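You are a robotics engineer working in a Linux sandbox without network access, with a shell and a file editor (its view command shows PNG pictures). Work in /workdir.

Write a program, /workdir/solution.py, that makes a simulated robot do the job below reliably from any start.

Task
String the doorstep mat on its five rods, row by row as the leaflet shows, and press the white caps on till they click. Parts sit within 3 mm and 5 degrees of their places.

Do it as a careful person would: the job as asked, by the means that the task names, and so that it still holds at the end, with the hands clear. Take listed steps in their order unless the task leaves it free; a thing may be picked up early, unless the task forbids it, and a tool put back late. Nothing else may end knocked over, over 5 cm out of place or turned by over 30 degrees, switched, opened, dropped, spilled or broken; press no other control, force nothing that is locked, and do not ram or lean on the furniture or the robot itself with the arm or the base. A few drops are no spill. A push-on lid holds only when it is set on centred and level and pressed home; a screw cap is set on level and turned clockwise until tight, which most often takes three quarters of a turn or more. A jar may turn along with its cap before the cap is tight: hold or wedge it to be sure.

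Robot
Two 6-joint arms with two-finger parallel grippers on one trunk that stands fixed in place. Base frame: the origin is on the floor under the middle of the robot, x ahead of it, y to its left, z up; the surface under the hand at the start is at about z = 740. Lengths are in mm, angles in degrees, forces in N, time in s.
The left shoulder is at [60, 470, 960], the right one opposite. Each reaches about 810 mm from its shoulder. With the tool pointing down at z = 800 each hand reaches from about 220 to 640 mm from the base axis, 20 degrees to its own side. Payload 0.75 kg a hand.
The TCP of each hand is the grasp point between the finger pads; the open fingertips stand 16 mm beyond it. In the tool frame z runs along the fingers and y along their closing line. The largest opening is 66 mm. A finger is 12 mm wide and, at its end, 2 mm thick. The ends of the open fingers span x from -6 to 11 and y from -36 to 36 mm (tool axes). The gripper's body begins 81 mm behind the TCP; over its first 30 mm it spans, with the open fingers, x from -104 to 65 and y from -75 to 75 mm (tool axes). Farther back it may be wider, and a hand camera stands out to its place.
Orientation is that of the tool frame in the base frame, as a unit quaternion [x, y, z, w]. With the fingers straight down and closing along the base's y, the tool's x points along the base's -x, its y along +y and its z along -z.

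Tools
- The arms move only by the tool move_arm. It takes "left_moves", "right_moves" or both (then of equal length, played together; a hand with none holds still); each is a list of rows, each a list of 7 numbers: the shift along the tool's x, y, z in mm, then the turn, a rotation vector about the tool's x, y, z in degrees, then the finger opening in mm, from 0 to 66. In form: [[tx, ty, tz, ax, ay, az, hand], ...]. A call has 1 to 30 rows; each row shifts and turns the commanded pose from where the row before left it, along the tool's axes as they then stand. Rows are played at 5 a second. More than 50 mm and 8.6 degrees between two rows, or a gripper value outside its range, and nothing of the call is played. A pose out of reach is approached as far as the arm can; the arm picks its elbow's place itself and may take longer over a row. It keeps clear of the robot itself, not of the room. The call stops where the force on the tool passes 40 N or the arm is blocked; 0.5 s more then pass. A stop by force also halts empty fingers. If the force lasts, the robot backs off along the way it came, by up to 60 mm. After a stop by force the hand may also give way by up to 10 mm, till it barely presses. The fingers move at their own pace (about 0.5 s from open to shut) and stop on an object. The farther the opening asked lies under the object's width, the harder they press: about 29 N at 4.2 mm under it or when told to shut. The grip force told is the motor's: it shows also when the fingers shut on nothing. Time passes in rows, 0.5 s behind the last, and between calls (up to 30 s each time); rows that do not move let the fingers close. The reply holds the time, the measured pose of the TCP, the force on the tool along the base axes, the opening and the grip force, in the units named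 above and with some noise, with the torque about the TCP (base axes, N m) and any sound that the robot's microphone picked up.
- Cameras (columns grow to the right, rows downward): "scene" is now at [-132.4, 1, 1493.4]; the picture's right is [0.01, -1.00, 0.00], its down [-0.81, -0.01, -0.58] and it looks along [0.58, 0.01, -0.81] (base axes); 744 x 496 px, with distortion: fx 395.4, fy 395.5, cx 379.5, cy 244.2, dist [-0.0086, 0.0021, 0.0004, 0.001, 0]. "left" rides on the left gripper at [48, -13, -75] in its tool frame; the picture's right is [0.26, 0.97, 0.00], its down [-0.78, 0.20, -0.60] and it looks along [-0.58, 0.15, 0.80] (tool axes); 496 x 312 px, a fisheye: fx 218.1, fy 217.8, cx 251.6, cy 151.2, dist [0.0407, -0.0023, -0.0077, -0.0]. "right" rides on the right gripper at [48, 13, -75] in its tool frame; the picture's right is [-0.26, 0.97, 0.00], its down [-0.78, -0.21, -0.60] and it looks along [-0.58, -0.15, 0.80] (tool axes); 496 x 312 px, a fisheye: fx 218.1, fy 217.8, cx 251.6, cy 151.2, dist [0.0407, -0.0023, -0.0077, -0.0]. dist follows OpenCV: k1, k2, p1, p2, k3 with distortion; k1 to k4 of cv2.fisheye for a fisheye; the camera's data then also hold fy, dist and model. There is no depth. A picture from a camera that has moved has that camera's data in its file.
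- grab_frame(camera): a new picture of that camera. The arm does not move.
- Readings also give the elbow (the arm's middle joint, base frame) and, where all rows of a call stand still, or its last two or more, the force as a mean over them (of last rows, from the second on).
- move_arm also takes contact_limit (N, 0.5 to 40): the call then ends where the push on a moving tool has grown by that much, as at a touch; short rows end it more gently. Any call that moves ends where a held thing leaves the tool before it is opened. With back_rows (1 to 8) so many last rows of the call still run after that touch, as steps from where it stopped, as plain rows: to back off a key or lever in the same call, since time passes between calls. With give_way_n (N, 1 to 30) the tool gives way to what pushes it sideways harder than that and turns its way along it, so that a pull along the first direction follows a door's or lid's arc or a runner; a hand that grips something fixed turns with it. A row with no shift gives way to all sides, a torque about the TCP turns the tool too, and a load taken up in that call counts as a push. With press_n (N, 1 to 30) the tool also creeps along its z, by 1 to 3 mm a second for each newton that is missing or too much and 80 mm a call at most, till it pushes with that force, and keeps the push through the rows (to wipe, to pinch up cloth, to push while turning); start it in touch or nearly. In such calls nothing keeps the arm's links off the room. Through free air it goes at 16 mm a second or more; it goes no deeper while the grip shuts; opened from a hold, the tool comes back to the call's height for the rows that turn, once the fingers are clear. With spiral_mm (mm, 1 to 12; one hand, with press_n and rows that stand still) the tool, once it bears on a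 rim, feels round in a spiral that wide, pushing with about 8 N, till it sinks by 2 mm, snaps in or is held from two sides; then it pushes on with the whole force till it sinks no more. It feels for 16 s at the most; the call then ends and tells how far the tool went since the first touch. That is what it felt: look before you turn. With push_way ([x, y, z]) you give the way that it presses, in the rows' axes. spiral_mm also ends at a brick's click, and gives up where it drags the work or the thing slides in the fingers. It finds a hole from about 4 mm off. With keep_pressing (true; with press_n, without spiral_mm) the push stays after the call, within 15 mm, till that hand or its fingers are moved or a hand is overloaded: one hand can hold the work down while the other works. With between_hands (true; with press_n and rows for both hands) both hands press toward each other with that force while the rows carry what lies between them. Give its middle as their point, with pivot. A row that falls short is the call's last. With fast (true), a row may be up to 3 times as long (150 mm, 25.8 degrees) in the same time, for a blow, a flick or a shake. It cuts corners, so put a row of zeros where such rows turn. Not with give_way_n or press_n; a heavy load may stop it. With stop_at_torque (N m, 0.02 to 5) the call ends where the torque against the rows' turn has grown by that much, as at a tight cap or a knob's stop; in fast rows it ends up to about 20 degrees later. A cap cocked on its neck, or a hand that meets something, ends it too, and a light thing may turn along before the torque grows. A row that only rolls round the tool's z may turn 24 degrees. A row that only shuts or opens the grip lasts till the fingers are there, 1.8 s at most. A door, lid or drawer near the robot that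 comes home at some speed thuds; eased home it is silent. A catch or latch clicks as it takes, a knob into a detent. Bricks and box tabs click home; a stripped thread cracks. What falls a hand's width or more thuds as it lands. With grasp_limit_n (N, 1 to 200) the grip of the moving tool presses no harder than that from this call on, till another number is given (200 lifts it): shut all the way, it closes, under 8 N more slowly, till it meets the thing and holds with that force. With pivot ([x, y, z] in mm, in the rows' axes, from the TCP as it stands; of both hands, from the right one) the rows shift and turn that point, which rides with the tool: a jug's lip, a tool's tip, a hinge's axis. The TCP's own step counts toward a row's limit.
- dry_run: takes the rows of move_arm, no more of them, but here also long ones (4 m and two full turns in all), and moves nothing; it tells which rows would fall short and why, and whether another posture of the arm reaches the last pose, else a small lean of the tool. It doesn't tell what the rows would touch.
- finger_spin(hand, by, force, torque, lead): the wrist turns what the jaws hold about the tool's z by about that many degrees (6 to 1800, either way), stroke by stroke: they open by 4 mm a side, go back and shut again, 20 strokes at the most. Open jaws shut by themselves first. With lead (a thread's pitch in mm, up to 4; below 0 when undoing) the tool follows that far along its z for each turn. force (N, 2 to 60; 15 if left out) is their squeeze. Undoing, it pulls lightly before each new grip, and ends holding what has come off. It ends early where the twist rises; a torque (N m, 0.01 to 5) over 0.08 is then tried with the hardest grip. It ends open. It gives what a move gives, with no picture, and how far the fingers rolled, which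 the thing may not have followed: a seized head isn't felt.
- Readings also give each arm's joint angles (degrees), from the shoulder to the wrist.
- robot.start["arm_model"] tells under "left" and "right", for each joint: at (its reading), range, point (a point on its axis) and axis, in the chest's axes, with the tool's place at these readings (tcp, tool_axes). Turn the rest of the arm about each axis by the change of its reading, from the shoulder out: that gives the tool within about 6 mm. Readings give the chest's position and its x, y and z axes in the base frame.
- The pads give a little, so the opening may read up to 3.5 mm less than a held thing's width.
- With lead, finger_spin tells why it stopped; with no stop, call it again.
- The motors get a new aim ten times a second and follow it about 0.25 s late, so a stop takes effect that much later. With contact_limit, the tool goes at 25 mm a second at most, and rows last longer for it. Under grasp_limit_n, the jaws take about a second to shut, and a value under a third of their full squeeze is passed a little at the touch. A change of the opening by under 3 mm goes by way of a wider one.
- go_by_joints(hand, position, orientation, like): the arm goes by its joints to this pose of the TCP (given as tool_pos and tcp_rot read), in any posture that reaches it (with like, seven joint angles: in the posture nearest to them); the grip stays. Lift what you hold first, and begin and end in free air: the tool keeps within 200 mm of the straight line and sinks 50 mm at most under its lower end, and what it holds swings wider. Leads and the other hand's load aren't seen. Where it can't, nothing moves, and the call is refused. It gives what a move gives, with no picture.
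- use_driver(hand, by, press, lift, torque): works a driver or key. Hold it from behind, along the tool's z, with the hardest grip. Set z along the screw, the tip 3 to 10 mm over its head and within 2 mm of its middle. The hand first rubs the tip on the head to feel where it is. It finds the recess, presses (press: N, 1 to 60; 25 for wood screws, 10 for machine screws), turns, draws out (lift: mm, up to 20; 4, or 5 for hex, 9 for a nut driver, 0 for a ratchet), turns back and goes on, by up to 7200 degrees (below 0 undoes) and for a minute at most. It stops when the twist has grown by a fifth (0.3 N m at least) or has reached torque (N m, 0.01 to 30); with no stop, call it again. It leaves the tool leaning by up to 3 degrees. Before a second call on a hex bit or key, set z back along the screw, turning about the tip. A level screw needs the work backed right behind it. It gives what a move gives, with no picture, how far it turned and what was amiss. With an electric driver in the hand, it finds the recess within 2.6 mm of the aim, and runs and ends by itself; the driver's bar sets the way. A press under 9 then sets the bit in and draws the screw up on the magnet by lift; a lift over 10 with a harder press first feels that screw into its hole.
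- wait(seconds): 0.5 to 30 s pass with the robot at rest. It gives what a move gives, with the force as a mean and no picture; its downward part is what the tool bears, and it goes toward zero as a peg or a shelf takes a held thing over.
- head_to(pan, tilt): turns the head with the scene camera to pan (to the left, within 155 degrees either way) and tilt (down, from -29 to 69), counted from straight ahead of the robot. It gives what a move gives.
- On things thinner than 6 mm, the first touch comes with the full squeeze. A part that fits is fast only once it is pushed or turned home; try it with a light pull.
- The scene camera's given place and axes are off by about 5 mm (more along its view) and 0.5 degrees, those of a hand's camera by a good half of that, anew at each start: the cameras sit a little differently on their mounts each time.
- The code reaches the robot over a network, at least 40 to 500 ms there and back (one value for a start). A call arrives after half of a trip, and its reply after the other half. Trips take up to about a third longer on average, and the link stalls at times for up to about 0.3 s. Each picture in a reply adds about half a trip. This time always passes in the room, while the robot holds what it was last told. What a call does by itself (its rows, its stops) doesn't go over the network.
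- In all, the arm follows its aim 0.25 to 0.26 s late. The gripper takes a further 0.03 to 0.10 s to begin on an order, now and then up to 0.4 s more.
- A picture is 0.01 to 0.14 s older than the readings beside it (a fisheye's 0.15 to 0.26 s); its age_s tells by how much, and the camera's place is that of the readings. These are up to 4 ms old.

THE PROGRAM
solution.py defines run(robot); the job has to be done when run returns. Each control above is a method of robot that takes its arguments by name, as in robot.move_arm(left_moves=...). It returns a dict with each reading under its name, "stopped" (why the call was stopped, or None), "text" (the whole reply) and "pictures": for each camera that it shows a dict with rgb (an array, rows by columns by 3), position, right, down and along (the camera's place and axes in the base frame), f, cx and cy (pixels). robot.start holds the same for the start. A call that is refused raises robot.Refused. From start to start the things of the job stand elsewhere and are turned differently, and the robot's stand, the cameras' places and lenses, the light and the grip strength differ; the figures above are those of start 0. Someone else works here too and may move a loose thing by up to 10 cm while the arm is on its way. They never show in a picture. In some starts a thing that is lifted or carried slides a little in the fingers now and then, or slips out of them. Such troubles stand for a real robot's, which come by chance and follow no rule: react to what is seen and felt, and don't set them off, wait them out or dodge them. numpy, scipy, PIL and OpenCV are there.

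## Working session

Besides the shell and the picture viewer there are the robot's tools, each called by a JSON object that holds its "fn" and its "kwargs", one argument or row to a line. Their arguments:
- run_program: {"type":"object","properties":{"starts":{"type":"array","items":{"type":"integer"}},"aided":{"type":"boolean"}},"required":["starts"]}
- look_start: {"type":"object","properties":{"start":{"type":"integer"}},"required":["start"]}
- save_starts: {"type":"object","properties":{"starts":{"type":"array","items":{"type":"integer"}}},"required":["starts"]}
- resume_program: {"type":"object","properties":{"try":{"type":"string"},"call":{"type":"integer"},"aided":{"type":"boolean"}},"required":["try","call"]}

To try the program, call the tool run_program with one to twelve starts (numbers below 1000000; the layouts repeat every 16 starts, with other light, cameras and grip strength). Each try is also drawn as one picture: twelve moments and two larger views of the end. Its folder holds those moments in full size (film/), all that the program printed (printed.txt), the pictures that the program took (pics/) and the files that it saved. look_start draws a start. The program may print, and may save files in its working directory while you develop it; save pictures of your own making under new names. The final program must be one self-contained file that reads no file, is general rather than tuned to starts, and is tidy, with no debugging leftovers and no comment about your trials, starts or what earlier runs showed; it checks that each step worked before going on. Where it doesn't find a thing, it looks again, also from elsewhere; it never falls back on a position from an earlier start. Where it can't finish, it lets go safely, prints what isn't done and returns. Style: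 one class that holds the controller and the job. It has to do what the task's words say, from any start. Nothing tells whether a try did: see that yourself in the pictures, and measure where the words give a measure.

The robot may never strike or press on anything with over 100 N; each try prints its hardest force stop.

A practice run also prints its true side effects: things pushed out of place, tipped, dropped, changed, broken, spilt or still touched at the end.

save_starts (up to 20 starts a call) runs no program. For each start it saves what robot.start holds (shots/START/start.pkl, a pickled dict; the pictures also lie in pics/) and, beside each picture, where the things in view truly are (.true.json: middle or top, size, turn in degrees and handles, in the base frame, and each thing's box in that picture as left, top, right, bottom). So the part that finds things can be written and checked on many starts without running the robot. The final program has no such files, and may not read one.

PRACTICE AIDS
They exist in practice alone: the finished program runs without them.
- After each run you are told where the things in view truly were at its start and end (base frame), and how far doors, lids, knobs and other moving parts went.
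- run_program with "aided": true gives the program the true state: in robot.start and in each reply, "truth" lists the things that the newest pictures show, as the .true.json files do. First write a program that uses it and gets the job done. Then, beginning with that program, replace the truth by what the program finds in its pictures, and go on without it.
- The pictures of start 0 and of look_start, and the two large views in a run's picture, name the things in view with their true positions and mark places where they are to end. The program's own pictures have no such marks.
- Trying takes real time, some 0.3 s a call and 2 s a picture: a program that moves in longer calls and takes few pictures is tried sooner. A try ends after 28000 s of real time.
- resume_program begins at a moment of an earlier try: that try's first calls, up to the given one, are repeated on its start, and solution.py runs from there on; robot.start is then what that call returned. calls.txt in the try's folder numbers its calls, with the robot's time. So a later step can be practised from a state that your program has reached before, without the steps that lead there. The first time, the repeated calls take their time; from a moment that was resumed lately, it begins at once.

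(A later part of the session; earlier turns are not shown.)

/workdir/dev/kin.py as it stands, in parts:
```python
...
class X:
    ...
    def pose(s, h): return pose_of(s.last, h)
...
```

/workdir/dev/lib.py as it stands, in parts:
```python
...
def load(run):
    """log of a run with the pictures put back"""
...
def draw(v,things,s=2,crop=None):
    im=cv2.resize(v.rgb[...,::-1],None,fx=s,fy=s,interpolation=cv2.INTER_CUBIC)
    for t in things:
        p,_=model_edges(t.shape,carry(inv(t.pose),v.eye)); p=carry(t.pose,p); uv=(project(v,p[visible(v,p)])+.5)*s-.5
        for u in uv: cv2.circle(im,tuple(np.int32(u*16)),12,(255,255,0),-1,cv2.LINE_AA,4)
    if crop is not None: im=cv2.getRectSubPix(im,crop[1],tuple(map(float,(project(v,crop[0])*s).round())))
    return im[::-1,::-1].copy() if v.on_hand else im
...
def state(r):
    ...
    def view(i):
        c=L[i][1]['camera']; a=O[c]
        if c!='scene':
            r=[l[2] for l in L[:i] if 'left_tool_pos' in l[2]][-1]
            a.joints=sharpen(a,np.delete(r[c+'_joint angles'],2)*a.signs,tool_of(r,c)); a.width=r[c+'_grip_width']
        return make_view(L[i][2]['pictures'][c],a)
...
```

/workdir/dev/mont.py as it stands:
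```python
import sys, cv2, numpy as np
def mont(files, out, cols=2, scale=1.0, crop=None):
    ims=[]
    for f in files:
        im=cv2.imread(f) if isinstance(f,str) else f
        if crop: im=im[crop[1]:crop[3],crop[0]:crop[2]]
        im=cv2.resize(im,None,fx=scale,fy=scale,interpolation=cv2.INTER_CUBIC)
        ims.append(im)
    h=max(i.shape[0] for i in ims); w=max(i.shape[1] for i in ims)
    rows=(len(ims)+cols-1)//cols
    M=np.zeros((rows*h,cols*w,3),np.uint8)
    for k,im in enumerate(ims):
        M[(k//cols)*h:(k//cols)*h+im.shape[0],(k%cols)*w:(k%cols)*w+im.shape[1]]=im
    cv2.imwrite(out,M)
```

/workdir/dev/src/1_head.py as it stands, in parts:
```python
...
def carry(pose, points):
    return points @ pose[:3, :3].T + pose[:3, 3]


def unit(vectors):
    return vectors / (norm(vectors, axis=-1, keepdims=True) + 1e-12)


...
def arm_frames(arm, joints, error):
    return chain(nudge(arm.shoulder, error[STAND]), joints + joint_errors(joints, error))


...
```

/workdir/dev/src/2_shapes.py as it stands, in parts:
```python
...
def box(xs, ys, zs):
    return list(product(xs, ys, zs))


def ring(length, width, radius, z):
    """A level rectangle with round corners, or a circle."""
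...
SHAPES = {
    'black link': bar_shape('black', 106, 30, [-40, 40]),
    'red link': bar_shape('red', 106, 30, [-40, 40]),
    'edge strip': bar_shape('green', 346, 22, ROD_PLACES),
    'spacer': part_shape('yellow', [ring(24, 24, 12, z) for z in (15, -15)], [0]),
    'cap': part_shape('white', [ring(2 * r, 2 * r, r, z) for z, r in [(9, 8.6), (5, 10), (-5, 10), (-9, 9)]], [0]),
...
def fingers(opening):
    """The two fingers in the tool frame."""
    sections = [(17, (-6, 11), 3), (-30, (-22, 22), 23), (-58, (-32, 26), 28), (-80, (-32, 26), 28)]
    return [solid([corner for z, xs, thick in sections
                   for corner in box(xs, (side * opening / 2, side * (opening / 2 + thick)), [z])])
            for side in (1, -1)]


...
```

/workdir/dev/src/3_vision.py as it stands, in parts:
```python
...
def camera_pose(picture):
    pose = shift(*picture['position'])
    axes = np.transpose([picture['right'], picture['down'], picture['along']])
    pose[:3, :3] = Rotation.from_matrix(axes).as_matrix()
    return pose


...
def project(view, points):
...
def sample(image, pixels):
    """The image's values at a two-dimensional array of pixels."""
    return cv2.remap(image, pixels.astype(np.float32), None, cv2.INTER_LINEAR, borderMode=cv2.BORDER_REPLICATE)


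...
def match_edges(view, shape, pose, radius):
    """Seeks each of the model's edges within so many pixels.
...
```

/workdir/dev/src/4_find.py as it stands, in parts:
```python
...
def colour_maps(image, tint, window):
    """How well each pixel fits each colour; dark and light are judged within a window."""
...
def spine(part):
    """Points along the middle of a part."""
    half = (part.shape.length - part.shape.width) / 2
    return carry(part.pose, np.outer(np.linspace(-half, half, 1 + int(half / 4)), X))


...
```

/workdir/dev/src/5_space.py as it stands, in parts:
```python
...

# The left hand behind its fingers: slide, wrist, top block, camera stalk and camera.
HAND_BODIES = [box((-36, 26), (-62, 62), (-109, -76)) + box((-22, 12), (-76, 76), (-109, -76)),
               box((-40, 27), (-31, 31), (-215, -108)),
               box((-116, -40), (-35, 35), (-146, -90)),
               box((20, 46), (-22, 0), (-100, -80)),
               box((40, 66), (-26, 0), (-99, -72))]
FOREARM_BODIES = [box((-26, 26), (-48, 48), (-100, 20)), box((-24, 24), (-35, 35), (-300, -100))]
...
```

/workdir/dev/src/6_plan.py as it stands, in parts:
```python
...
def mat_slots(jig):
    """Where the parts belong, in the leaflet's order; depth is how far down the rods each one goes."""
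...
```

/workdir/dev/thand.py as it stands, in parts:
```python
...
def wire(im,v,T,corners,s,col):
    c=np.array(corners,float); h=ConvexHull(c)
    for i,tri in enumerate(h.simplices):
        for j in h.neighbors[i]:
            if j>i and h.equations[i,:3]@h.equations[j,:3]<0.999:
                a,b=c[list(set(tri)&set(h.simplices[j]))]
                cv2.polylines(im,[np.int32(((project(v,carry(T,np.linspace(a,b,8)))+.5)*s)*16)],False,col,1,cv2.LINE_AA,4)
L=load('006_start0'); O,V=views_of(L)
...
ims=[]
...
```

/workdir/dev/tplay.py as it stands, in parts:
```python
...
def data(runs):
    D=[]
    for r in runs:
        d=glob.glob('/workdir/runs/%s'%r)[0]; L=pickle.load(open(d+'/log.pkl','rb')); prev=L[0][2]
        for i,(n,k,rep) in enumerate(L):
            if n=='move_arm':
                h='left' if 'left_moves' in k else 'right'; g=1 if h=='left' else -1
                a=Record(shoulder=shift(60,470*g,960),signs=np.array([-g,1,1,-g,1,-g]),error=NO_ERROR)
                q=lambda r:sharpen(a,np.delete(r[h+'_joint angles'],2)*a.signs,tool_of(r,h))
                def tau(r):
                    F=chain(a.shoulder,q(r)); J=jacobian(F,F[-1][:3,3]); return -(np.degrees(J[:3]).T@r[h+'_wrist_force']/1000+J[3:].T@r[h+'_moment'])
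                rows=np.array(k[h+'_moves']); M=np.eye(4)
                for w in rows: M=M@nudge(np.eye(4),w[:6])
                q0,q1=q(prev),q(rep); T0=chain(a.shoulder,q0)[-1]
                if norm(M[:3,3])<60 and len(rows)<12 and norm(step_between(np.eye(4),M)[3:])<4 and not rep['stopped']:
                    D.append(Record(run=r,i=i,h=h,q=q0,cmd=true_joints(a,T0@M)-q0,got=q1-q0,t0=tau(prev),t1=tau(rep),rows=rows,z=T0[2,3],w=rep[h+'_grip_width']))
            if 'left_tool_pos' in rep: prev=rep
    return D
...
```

```bash
cd /workdir/dev; grep -h "PLAN\|held\|gripped\|STOP\|Error" ../runs/012_start2/log.txt | cut -c1-120; python - <<'E'
s=open('thand.py').read()
s=s[:s.index("L=load")]+'''S=state('012_start2'); L=S.L; a=S.O['left']; ims=[]
C=[i for i,l in enumerate(L) if l[0]=='grab_frame' and l[1]['camera']=='scene'][1:5]
for c in C:
    v=S.view(c); r=L[c-1][2]
    F=arm_frames(a,np.delete(r[a.name+'_joint angles'],2)*a.signs,a.error); s=3.2
    im=cv2.resize(np.uint8(255*(v.rgb[...,::-1]/255.)**0.6),None,fx=s,fy=s,interpolation=cv2.INTER_CUBIC)
    for b in HAND_BODIES: wire(im,v,F[-1],b,s,(255,255,0))
    for b in fingers(r[a.name+'_grip_width']): wire(im,v,F[-1],b.corners,s,(0,255,255))
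    for b in FOREARM_BODIES: wire(im,v,F[3],b,s,(255,0,255))
    ims.append(cv2.getRectSubPix(im,(720,640),tuple(map(float,project(v,carry(F[-1],np.array([-20,0,-95])))*s))))
    print(carry(inv(F[-1]),v.eye),'px/mm',s*395/((carry(F[-1],-80*Z)-v.eye)@v.pose[:3,2]))
mont(ims,'/workdir/view/m0.png')
'''
open('thand.py','w').write(s)
E
python thand.py
```

```text
92 PLAN 40
100   gripped 23.50 23.20
102   held [-1.2 -0.0 0.4 0.3 -0.1 0.1] 0.88 at [401.3 -12.2 780.1]
107 PLAN 60
114   gripped 23.50 23.20
115 STOP t: 195.9
    job.glide(a,shift(z=25)@T,14,rest=10); job.measure_held(a)
<run_path>.Setback: the left arm stopped: stopped in row 10 (left hand): the held thing left the tool; the commanded pos
[445.11   1.33 -86.86] px/mm 2.8870178495773176
[ 12.28 428.04 -73.83] px/mm 3.0097747583897676
[ -11.19 -438.53  -85.03] px/mm 2.9254828888263584
[-434.02    6.25  -72.32] px/mm 2.9608614542195935
```

View /workdir/view/m0.png

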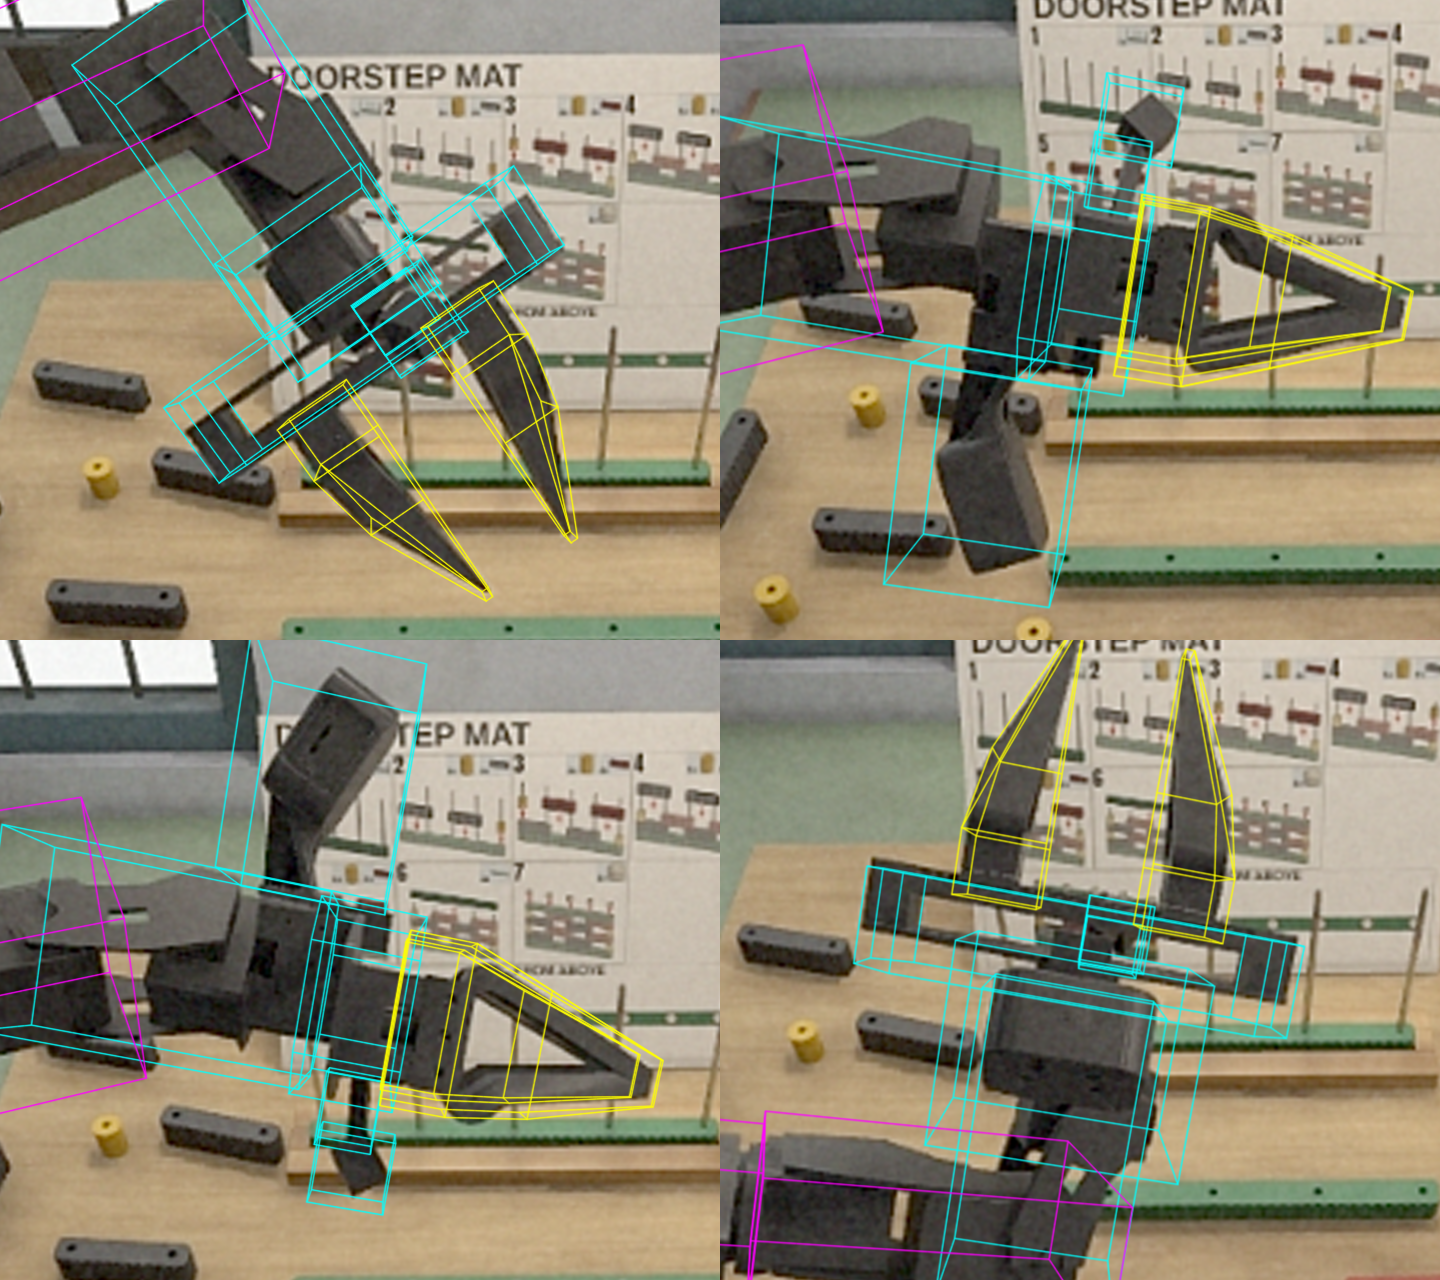

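```bash
cd /workdir/dev; cat > t.py <<'E'
from lib import *
S=state('012_start2'); L=S.L; a=S.O['left']; ims=[]
print(L[115][2]['text'][:420], len(L[115][1]['left_moves']))
C=[i for i,l in enumerate(L) if l[0]=='grab_frame' and l[1]['camera']=='scene'][1:5]
s=3
for c,ax in zip(C,'xyyx'):
    v=S.view(c); r=L[c-1][2]
    F=arm_frames(a,np.delete(r[a.name+'_joint angles'],2)*a.signs,a.error)
    lo=-120 if ax=='y' else -100
    z,u=np.meshgrid(np.arange(-200,30,1/s),np.arange(lo,lo+200,1/s))
    P=np.stack([u,0*u,z] if ax=='y' else [0*u,u,z],-1)
    im=cv2.remap(np.uint8(255*(v.rgb[...,::-1]/255.)**0.55),project(v,carry(F[-1],P)).astype('f4'),None,cv2.INTER_CUBIC)
    for zz in range(-200,30,20):
        cv2.putText(im,str(zz),((zz+200)*s-14,12),0,0.4,(0,0,255))
        for uu in range(lo,lo+200,20):
            cv2.drawMarker(im,((zz+200)*s,(uu-lo)*s),(0,255,255),0,5); cv2.putText(im,str(uu),(0,(uu-lo)*s+4),0,0.4,(0,0,255))
    ims.append(im)
mont(ims,'/workdir/view/m0.png')
E
python t.py
```

```text
t: 195.9
left_tool_pos: [392.2, 41.4, 794.0]
left_tcp_rot: [0.701, 0.688, -0.125, 0.137]
left_wrist_force: [-0.9, 1.8, 0.3]
left_mean force: [-0.04, -0.62, -4.48]
left_moment: [-0.1, -0.05, 0.04]
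left_grip_width: 0.0
left_grasp_force: 22.5
left_joint angles: [47.2, 40.1, 0.0, 84.7, 21.2, 40.8, -58.3]
left_elbow: [221.9, 294.9, 1151.0]
right_tool_pos: [243.2, -515.5, 1053.1]
right_tcp_rot: [0.003, 1.0, 0.006, 0.015]
r 13
```

View /workdir/view/m0.png

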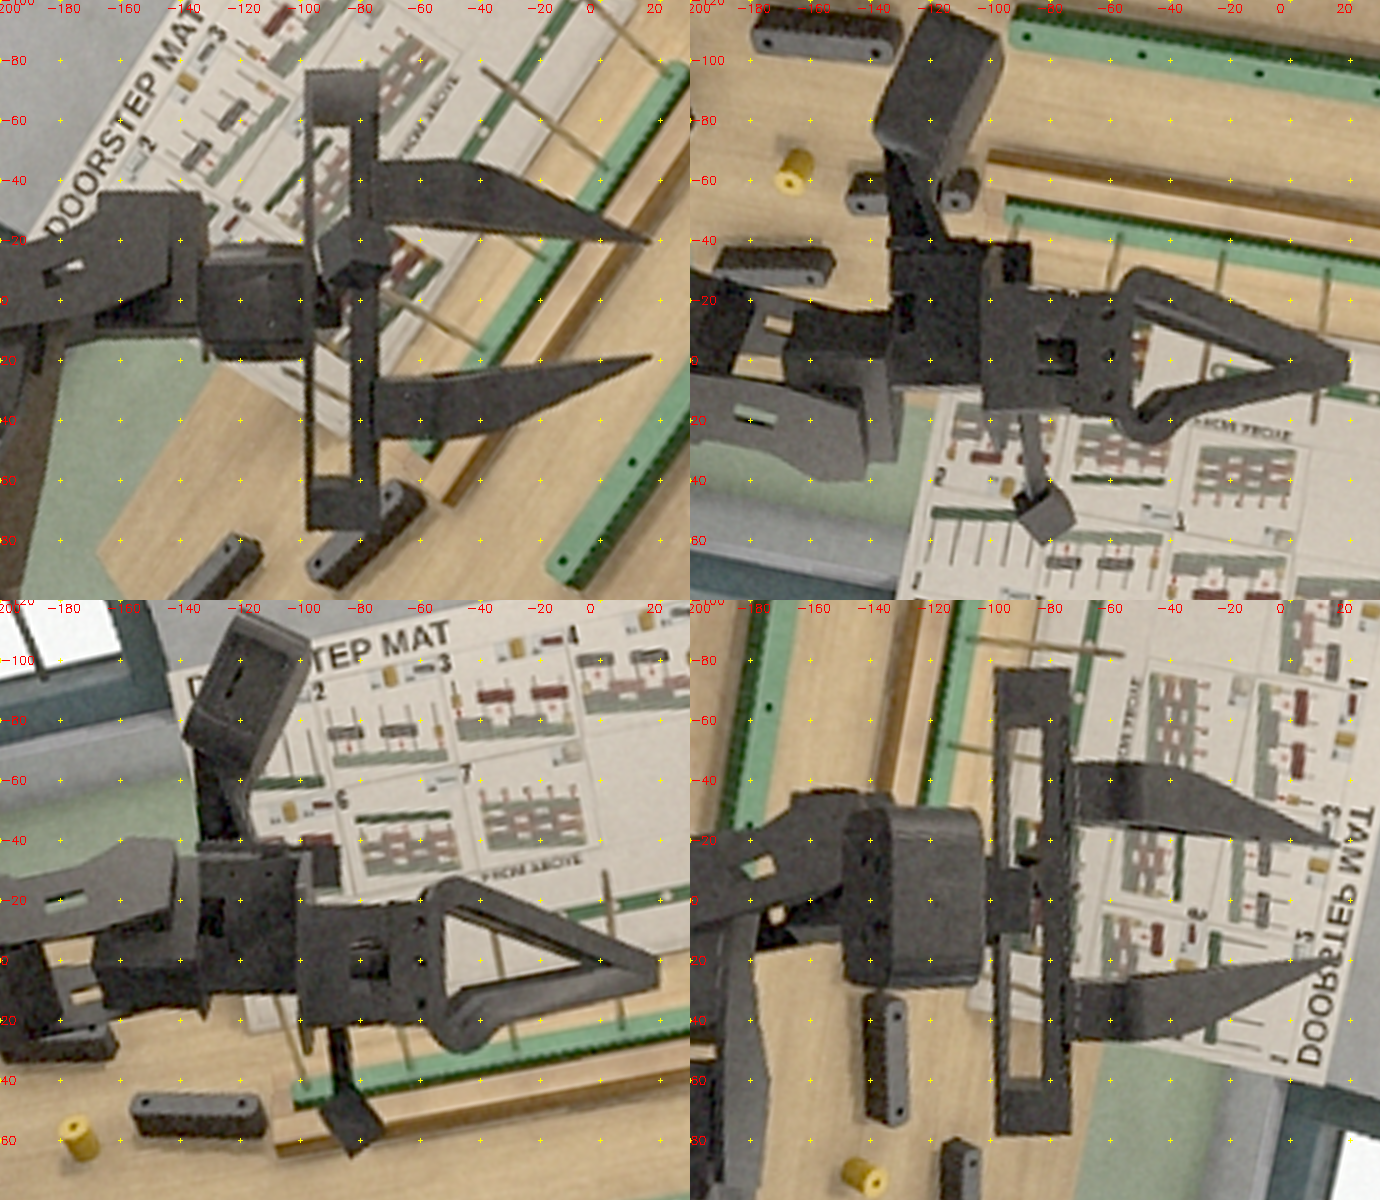

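```bash
cd /workdir/dev; python - <<'E'
s=open('src/5_space.py').read()
a=s.index('# The left hand behind'); b=s.index('FOREARM_BODIES')
s=s[:a]+'''# The left hand behind its fingers: slide, motor, wrist, top block, camera stalk and camera.
HAND_BODIES = [box((-18, 18), (-76, 76), (-98, -73)) + box((-33, 31), (-30, 30), [-98]),
               box((-39, 14), (-21, 21), (-134, -86)),
               np.vstack([ring(86, 86, 43, -134), ring(76, 76, 38, -215)]),
               box((-109, -39), (-26, 26), (-137, -96)),
               box((18, 46), (-18, -6), (-91, -82)),
               box((43, 63), (-23, -5), [-81]) + box([53], (-23, -5), (-91, -71))]
'''+s[b:]
open('src/5_space.py','w').write(s)
s=open('src/2_shapes.py').read()
s=s.replace("[(17, (-6, 11), 3), (-30, (-22, 22), 23), (-58, (-32, 26), 28), (-80, (-32, 26), 28)]","[(16.5, (-5, 9), 3), (-36, (-26, 25), 24), (-50, (-28, 28), 28), (-74, (-20, 20), 28)]")
open('src/2_shapes.py','w').write(s)
E
cat > tbias.py <<'E'
from lib import *
R={}
for d in sorted(sum([glob.glob('/workdir/runs/%s'%r) for r in sys.argv[1:]],[])):
    L=pickle.load(open(d+'/log.pkl','rb')); S=pickle.load(open(d+'/state.pkl','rb')); o=[]
    for i,k,p in S['keep']:
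        if k not in SHAPES: continue
        l=(inv(S['jig'])@p); depth=155-l[2,3]+SHAPES[k].height/2
        if 8<depth<30 and abs(l[1,3])<10:
            h=L[i][1]['camera']; c=(inv(S['jig'])@camera_pose(L[i][2]['pictures'][h]))
            e=np.array([(l[0,3]+20)%40-20,l[1,3]]); f=unit(l[:2,3]-c[:2,3])
            R.setdefault((k,h),[]).append([e@f,e[0],e[1]]); o.append('%s%s%.1f,%.1f'%(k[0],h[0].upper(),*e))
    print(d[14:],' '.join(o))
for k in sorted(R): print(k,len(R[k]),'fwd,along,across',np.mean(R[k],0),np.std(R[k],0))
E
python tbias.py '010*' '011*'
```

```text
010_start0 bL-0.3,0.9 bR0.3,1.2 sR-0.7,0.8 sL0.6,-0.7 rL-0.3,-0.5 rR0.6,0.2 bL-1.3,-0.8 bR0.5,0.6 sR-0.3,0.4 sL-0.2,-1.1 rL-0.8,-0.1 rR-0.9,-0.1 eR-15.3,1.0
010_start2 bL0.2,-0.8 bR1.2,2.5 sR1.0,0.1 sL0.2,-1.0 rL0.2,-0.2 rR0.5,0.5 bL0.7,0.9 bR1.4,2.0 sR-0.1,-0.8 sL-0.3,-1.4 rL-0.7,0.4 rR0.4,0.6 eR-0.8,2.0
011_start2 bL0.8,1.0 bR0.4,2.7 sR-1.1,2.1 sL0.9,0.1 rL0.2,2.7 rR0.8,1.2 bL-0.5,0.4 bR0.2,1.6 sR-0.1,1.4 sL0.8,-1.8 rL-0.1,0.0 rR0.9,1.4 eR0.4,0.8
('black link', 'left') 6 fwd,along,across [ 0.01 -0.06  0.27] [0.78 0.71 0.77]
('black link', 'right') 6 fwd,along,across [0.37 0.66 1.78] [0.41 0.46 0.71]
('edge strip', 'right') 3 fwd,along,across [-5.4  -5.25  1.27] [7.04 7.12 0.5 ]
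('red link', 'left') 6 fwd,along,across [ 0.16 -0.24  0.38] [0.5  0.4  1.06]
('red link', 'right') 6 fwd,along,across [0.33 0.4  0.65] [0.36 0.59 0.55]
('spacer', 'left') 6 fwd,along,across [-0.65  0.33 -0.98] [0.76 0.44 0.57]
('spacer', 'right') 6 fwd,along,across [-0.45 -0.2   0.67] [0.64 0.66 0.93]
```

```bash
cd /workdir/dev; cat > tseat.py <<'E'
from lib import *
import re
ims=[]
for r in ('010_start0','011_start2'):
    S=state(r); slots=mat_slots(S.jig)
    rods=[int(l.split()[0]) for l in open('../runs/%s/log.txt'%r) if 'PLAN' in l and ' rods ' in l]
    C=[i for i,l in enumerate(S.L) if l[0]=='grab_frame' and l[1]['camera']=='scene']; o=[]
    for s,c in zip(slots,rods):
        if c>C[-1]: break
        v0=S.view(max(i for i in C if i<c)); v1=S.view(min(i for i in C if i>c))
        P=(spine(s)+[-8,0,3])[None]; e=[]
        for v in (v0,v1):
            m=colour_maps(v.smooth,v.owner.tint,41)[s.shape.colour].astype('f4')
            e+=[sample(m,project(v,P)).mean(),match_edges(v,s.shape,s.pose,2).score]
        d=abs(np.log((sample(v0.smooth,project(v0,P))+4)/(sample(v1.smooth,project(v1,P))+4))).max(2).mean()
        o.append('%s c%.1f>%.1f e%.2f>%.2f d%.2f'%(s.kind[0],e[0],e[2],e[1],e[3],d))
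    print(' | '.join(o))
    for c in (C[len(C)//3],C[-1]):
        v=S.view(c); ims.append(draw(v,[],3.5,(S.jig[:3,3]+[0,0,70],(680,300))))
mont(ims,'/workdir/view/m0.png')
E
python tseat.py
```

```text
b c0.0>1.0 e0.33>0.62 d1.38 | b c0.0>1.0 e0.24>0.67 d1.44 | s c0.0>1.0 e0.22>0.65 d1.06 | s c0.0>1.0 e0.34>0.56 d0.78 | r c0.0>1.0 e0.44>0.72 d1.36 | r c0.0>1.0 e0.42>0.69 d1.34 | b c0.0>1.0 e0.34>0.59 d1.39 | b c0.0>1.0 e0.25>0.66 d1.50 | s c0.0>1.0 e0.21>0.55 d1.11 | s c0.0>1.0 e0.25>0.58 d0.95 | r c0.0>1.0 e0.30>0.70 d1.33 | r c0.0>1.0 e0.36>0.68 d1.55
b c0.0>1.0 e0.38>0.69 d1.74 | b c0.0>1.0 e0.28>0.68 d1.83 | s c0.0>1.0 e0.25>0.60 d1.57 | s c0.0>1.0 e0.39>0.67 d1.53 | r c0.0>1.0 e0.50>0.71 d1.78 | r c0.0>1.0 e0.41>0.70 d1.78 | b c0.0>0.9 e0.37>0.70 d1.84 | b c0.0>1.0 e0.28>0.76 d1.78 | s c0.0>1.0 e0.28>0.61 d1.72 | s c0.0>1.0 e0.26>0.60 d1.53 | r c0.0>1.0 e0.31>0.70 d1.81 | r c0.0>1.0 e0.41>0.74 d2.06 | e c0.0>1.0 e0.36>0.70 d1.68 | c c0.0>0.1 e0.14>0.75 d0.69 | c c0.0>0.9 e0.21>0.81 d1.07 | c c0.0>0.2 e0.19>0.78 d0.84 | c c0.0>0.1 e0.07>0.72 d0.83 | c c0.0>0.0 e0.14>0.72 d0.58
```

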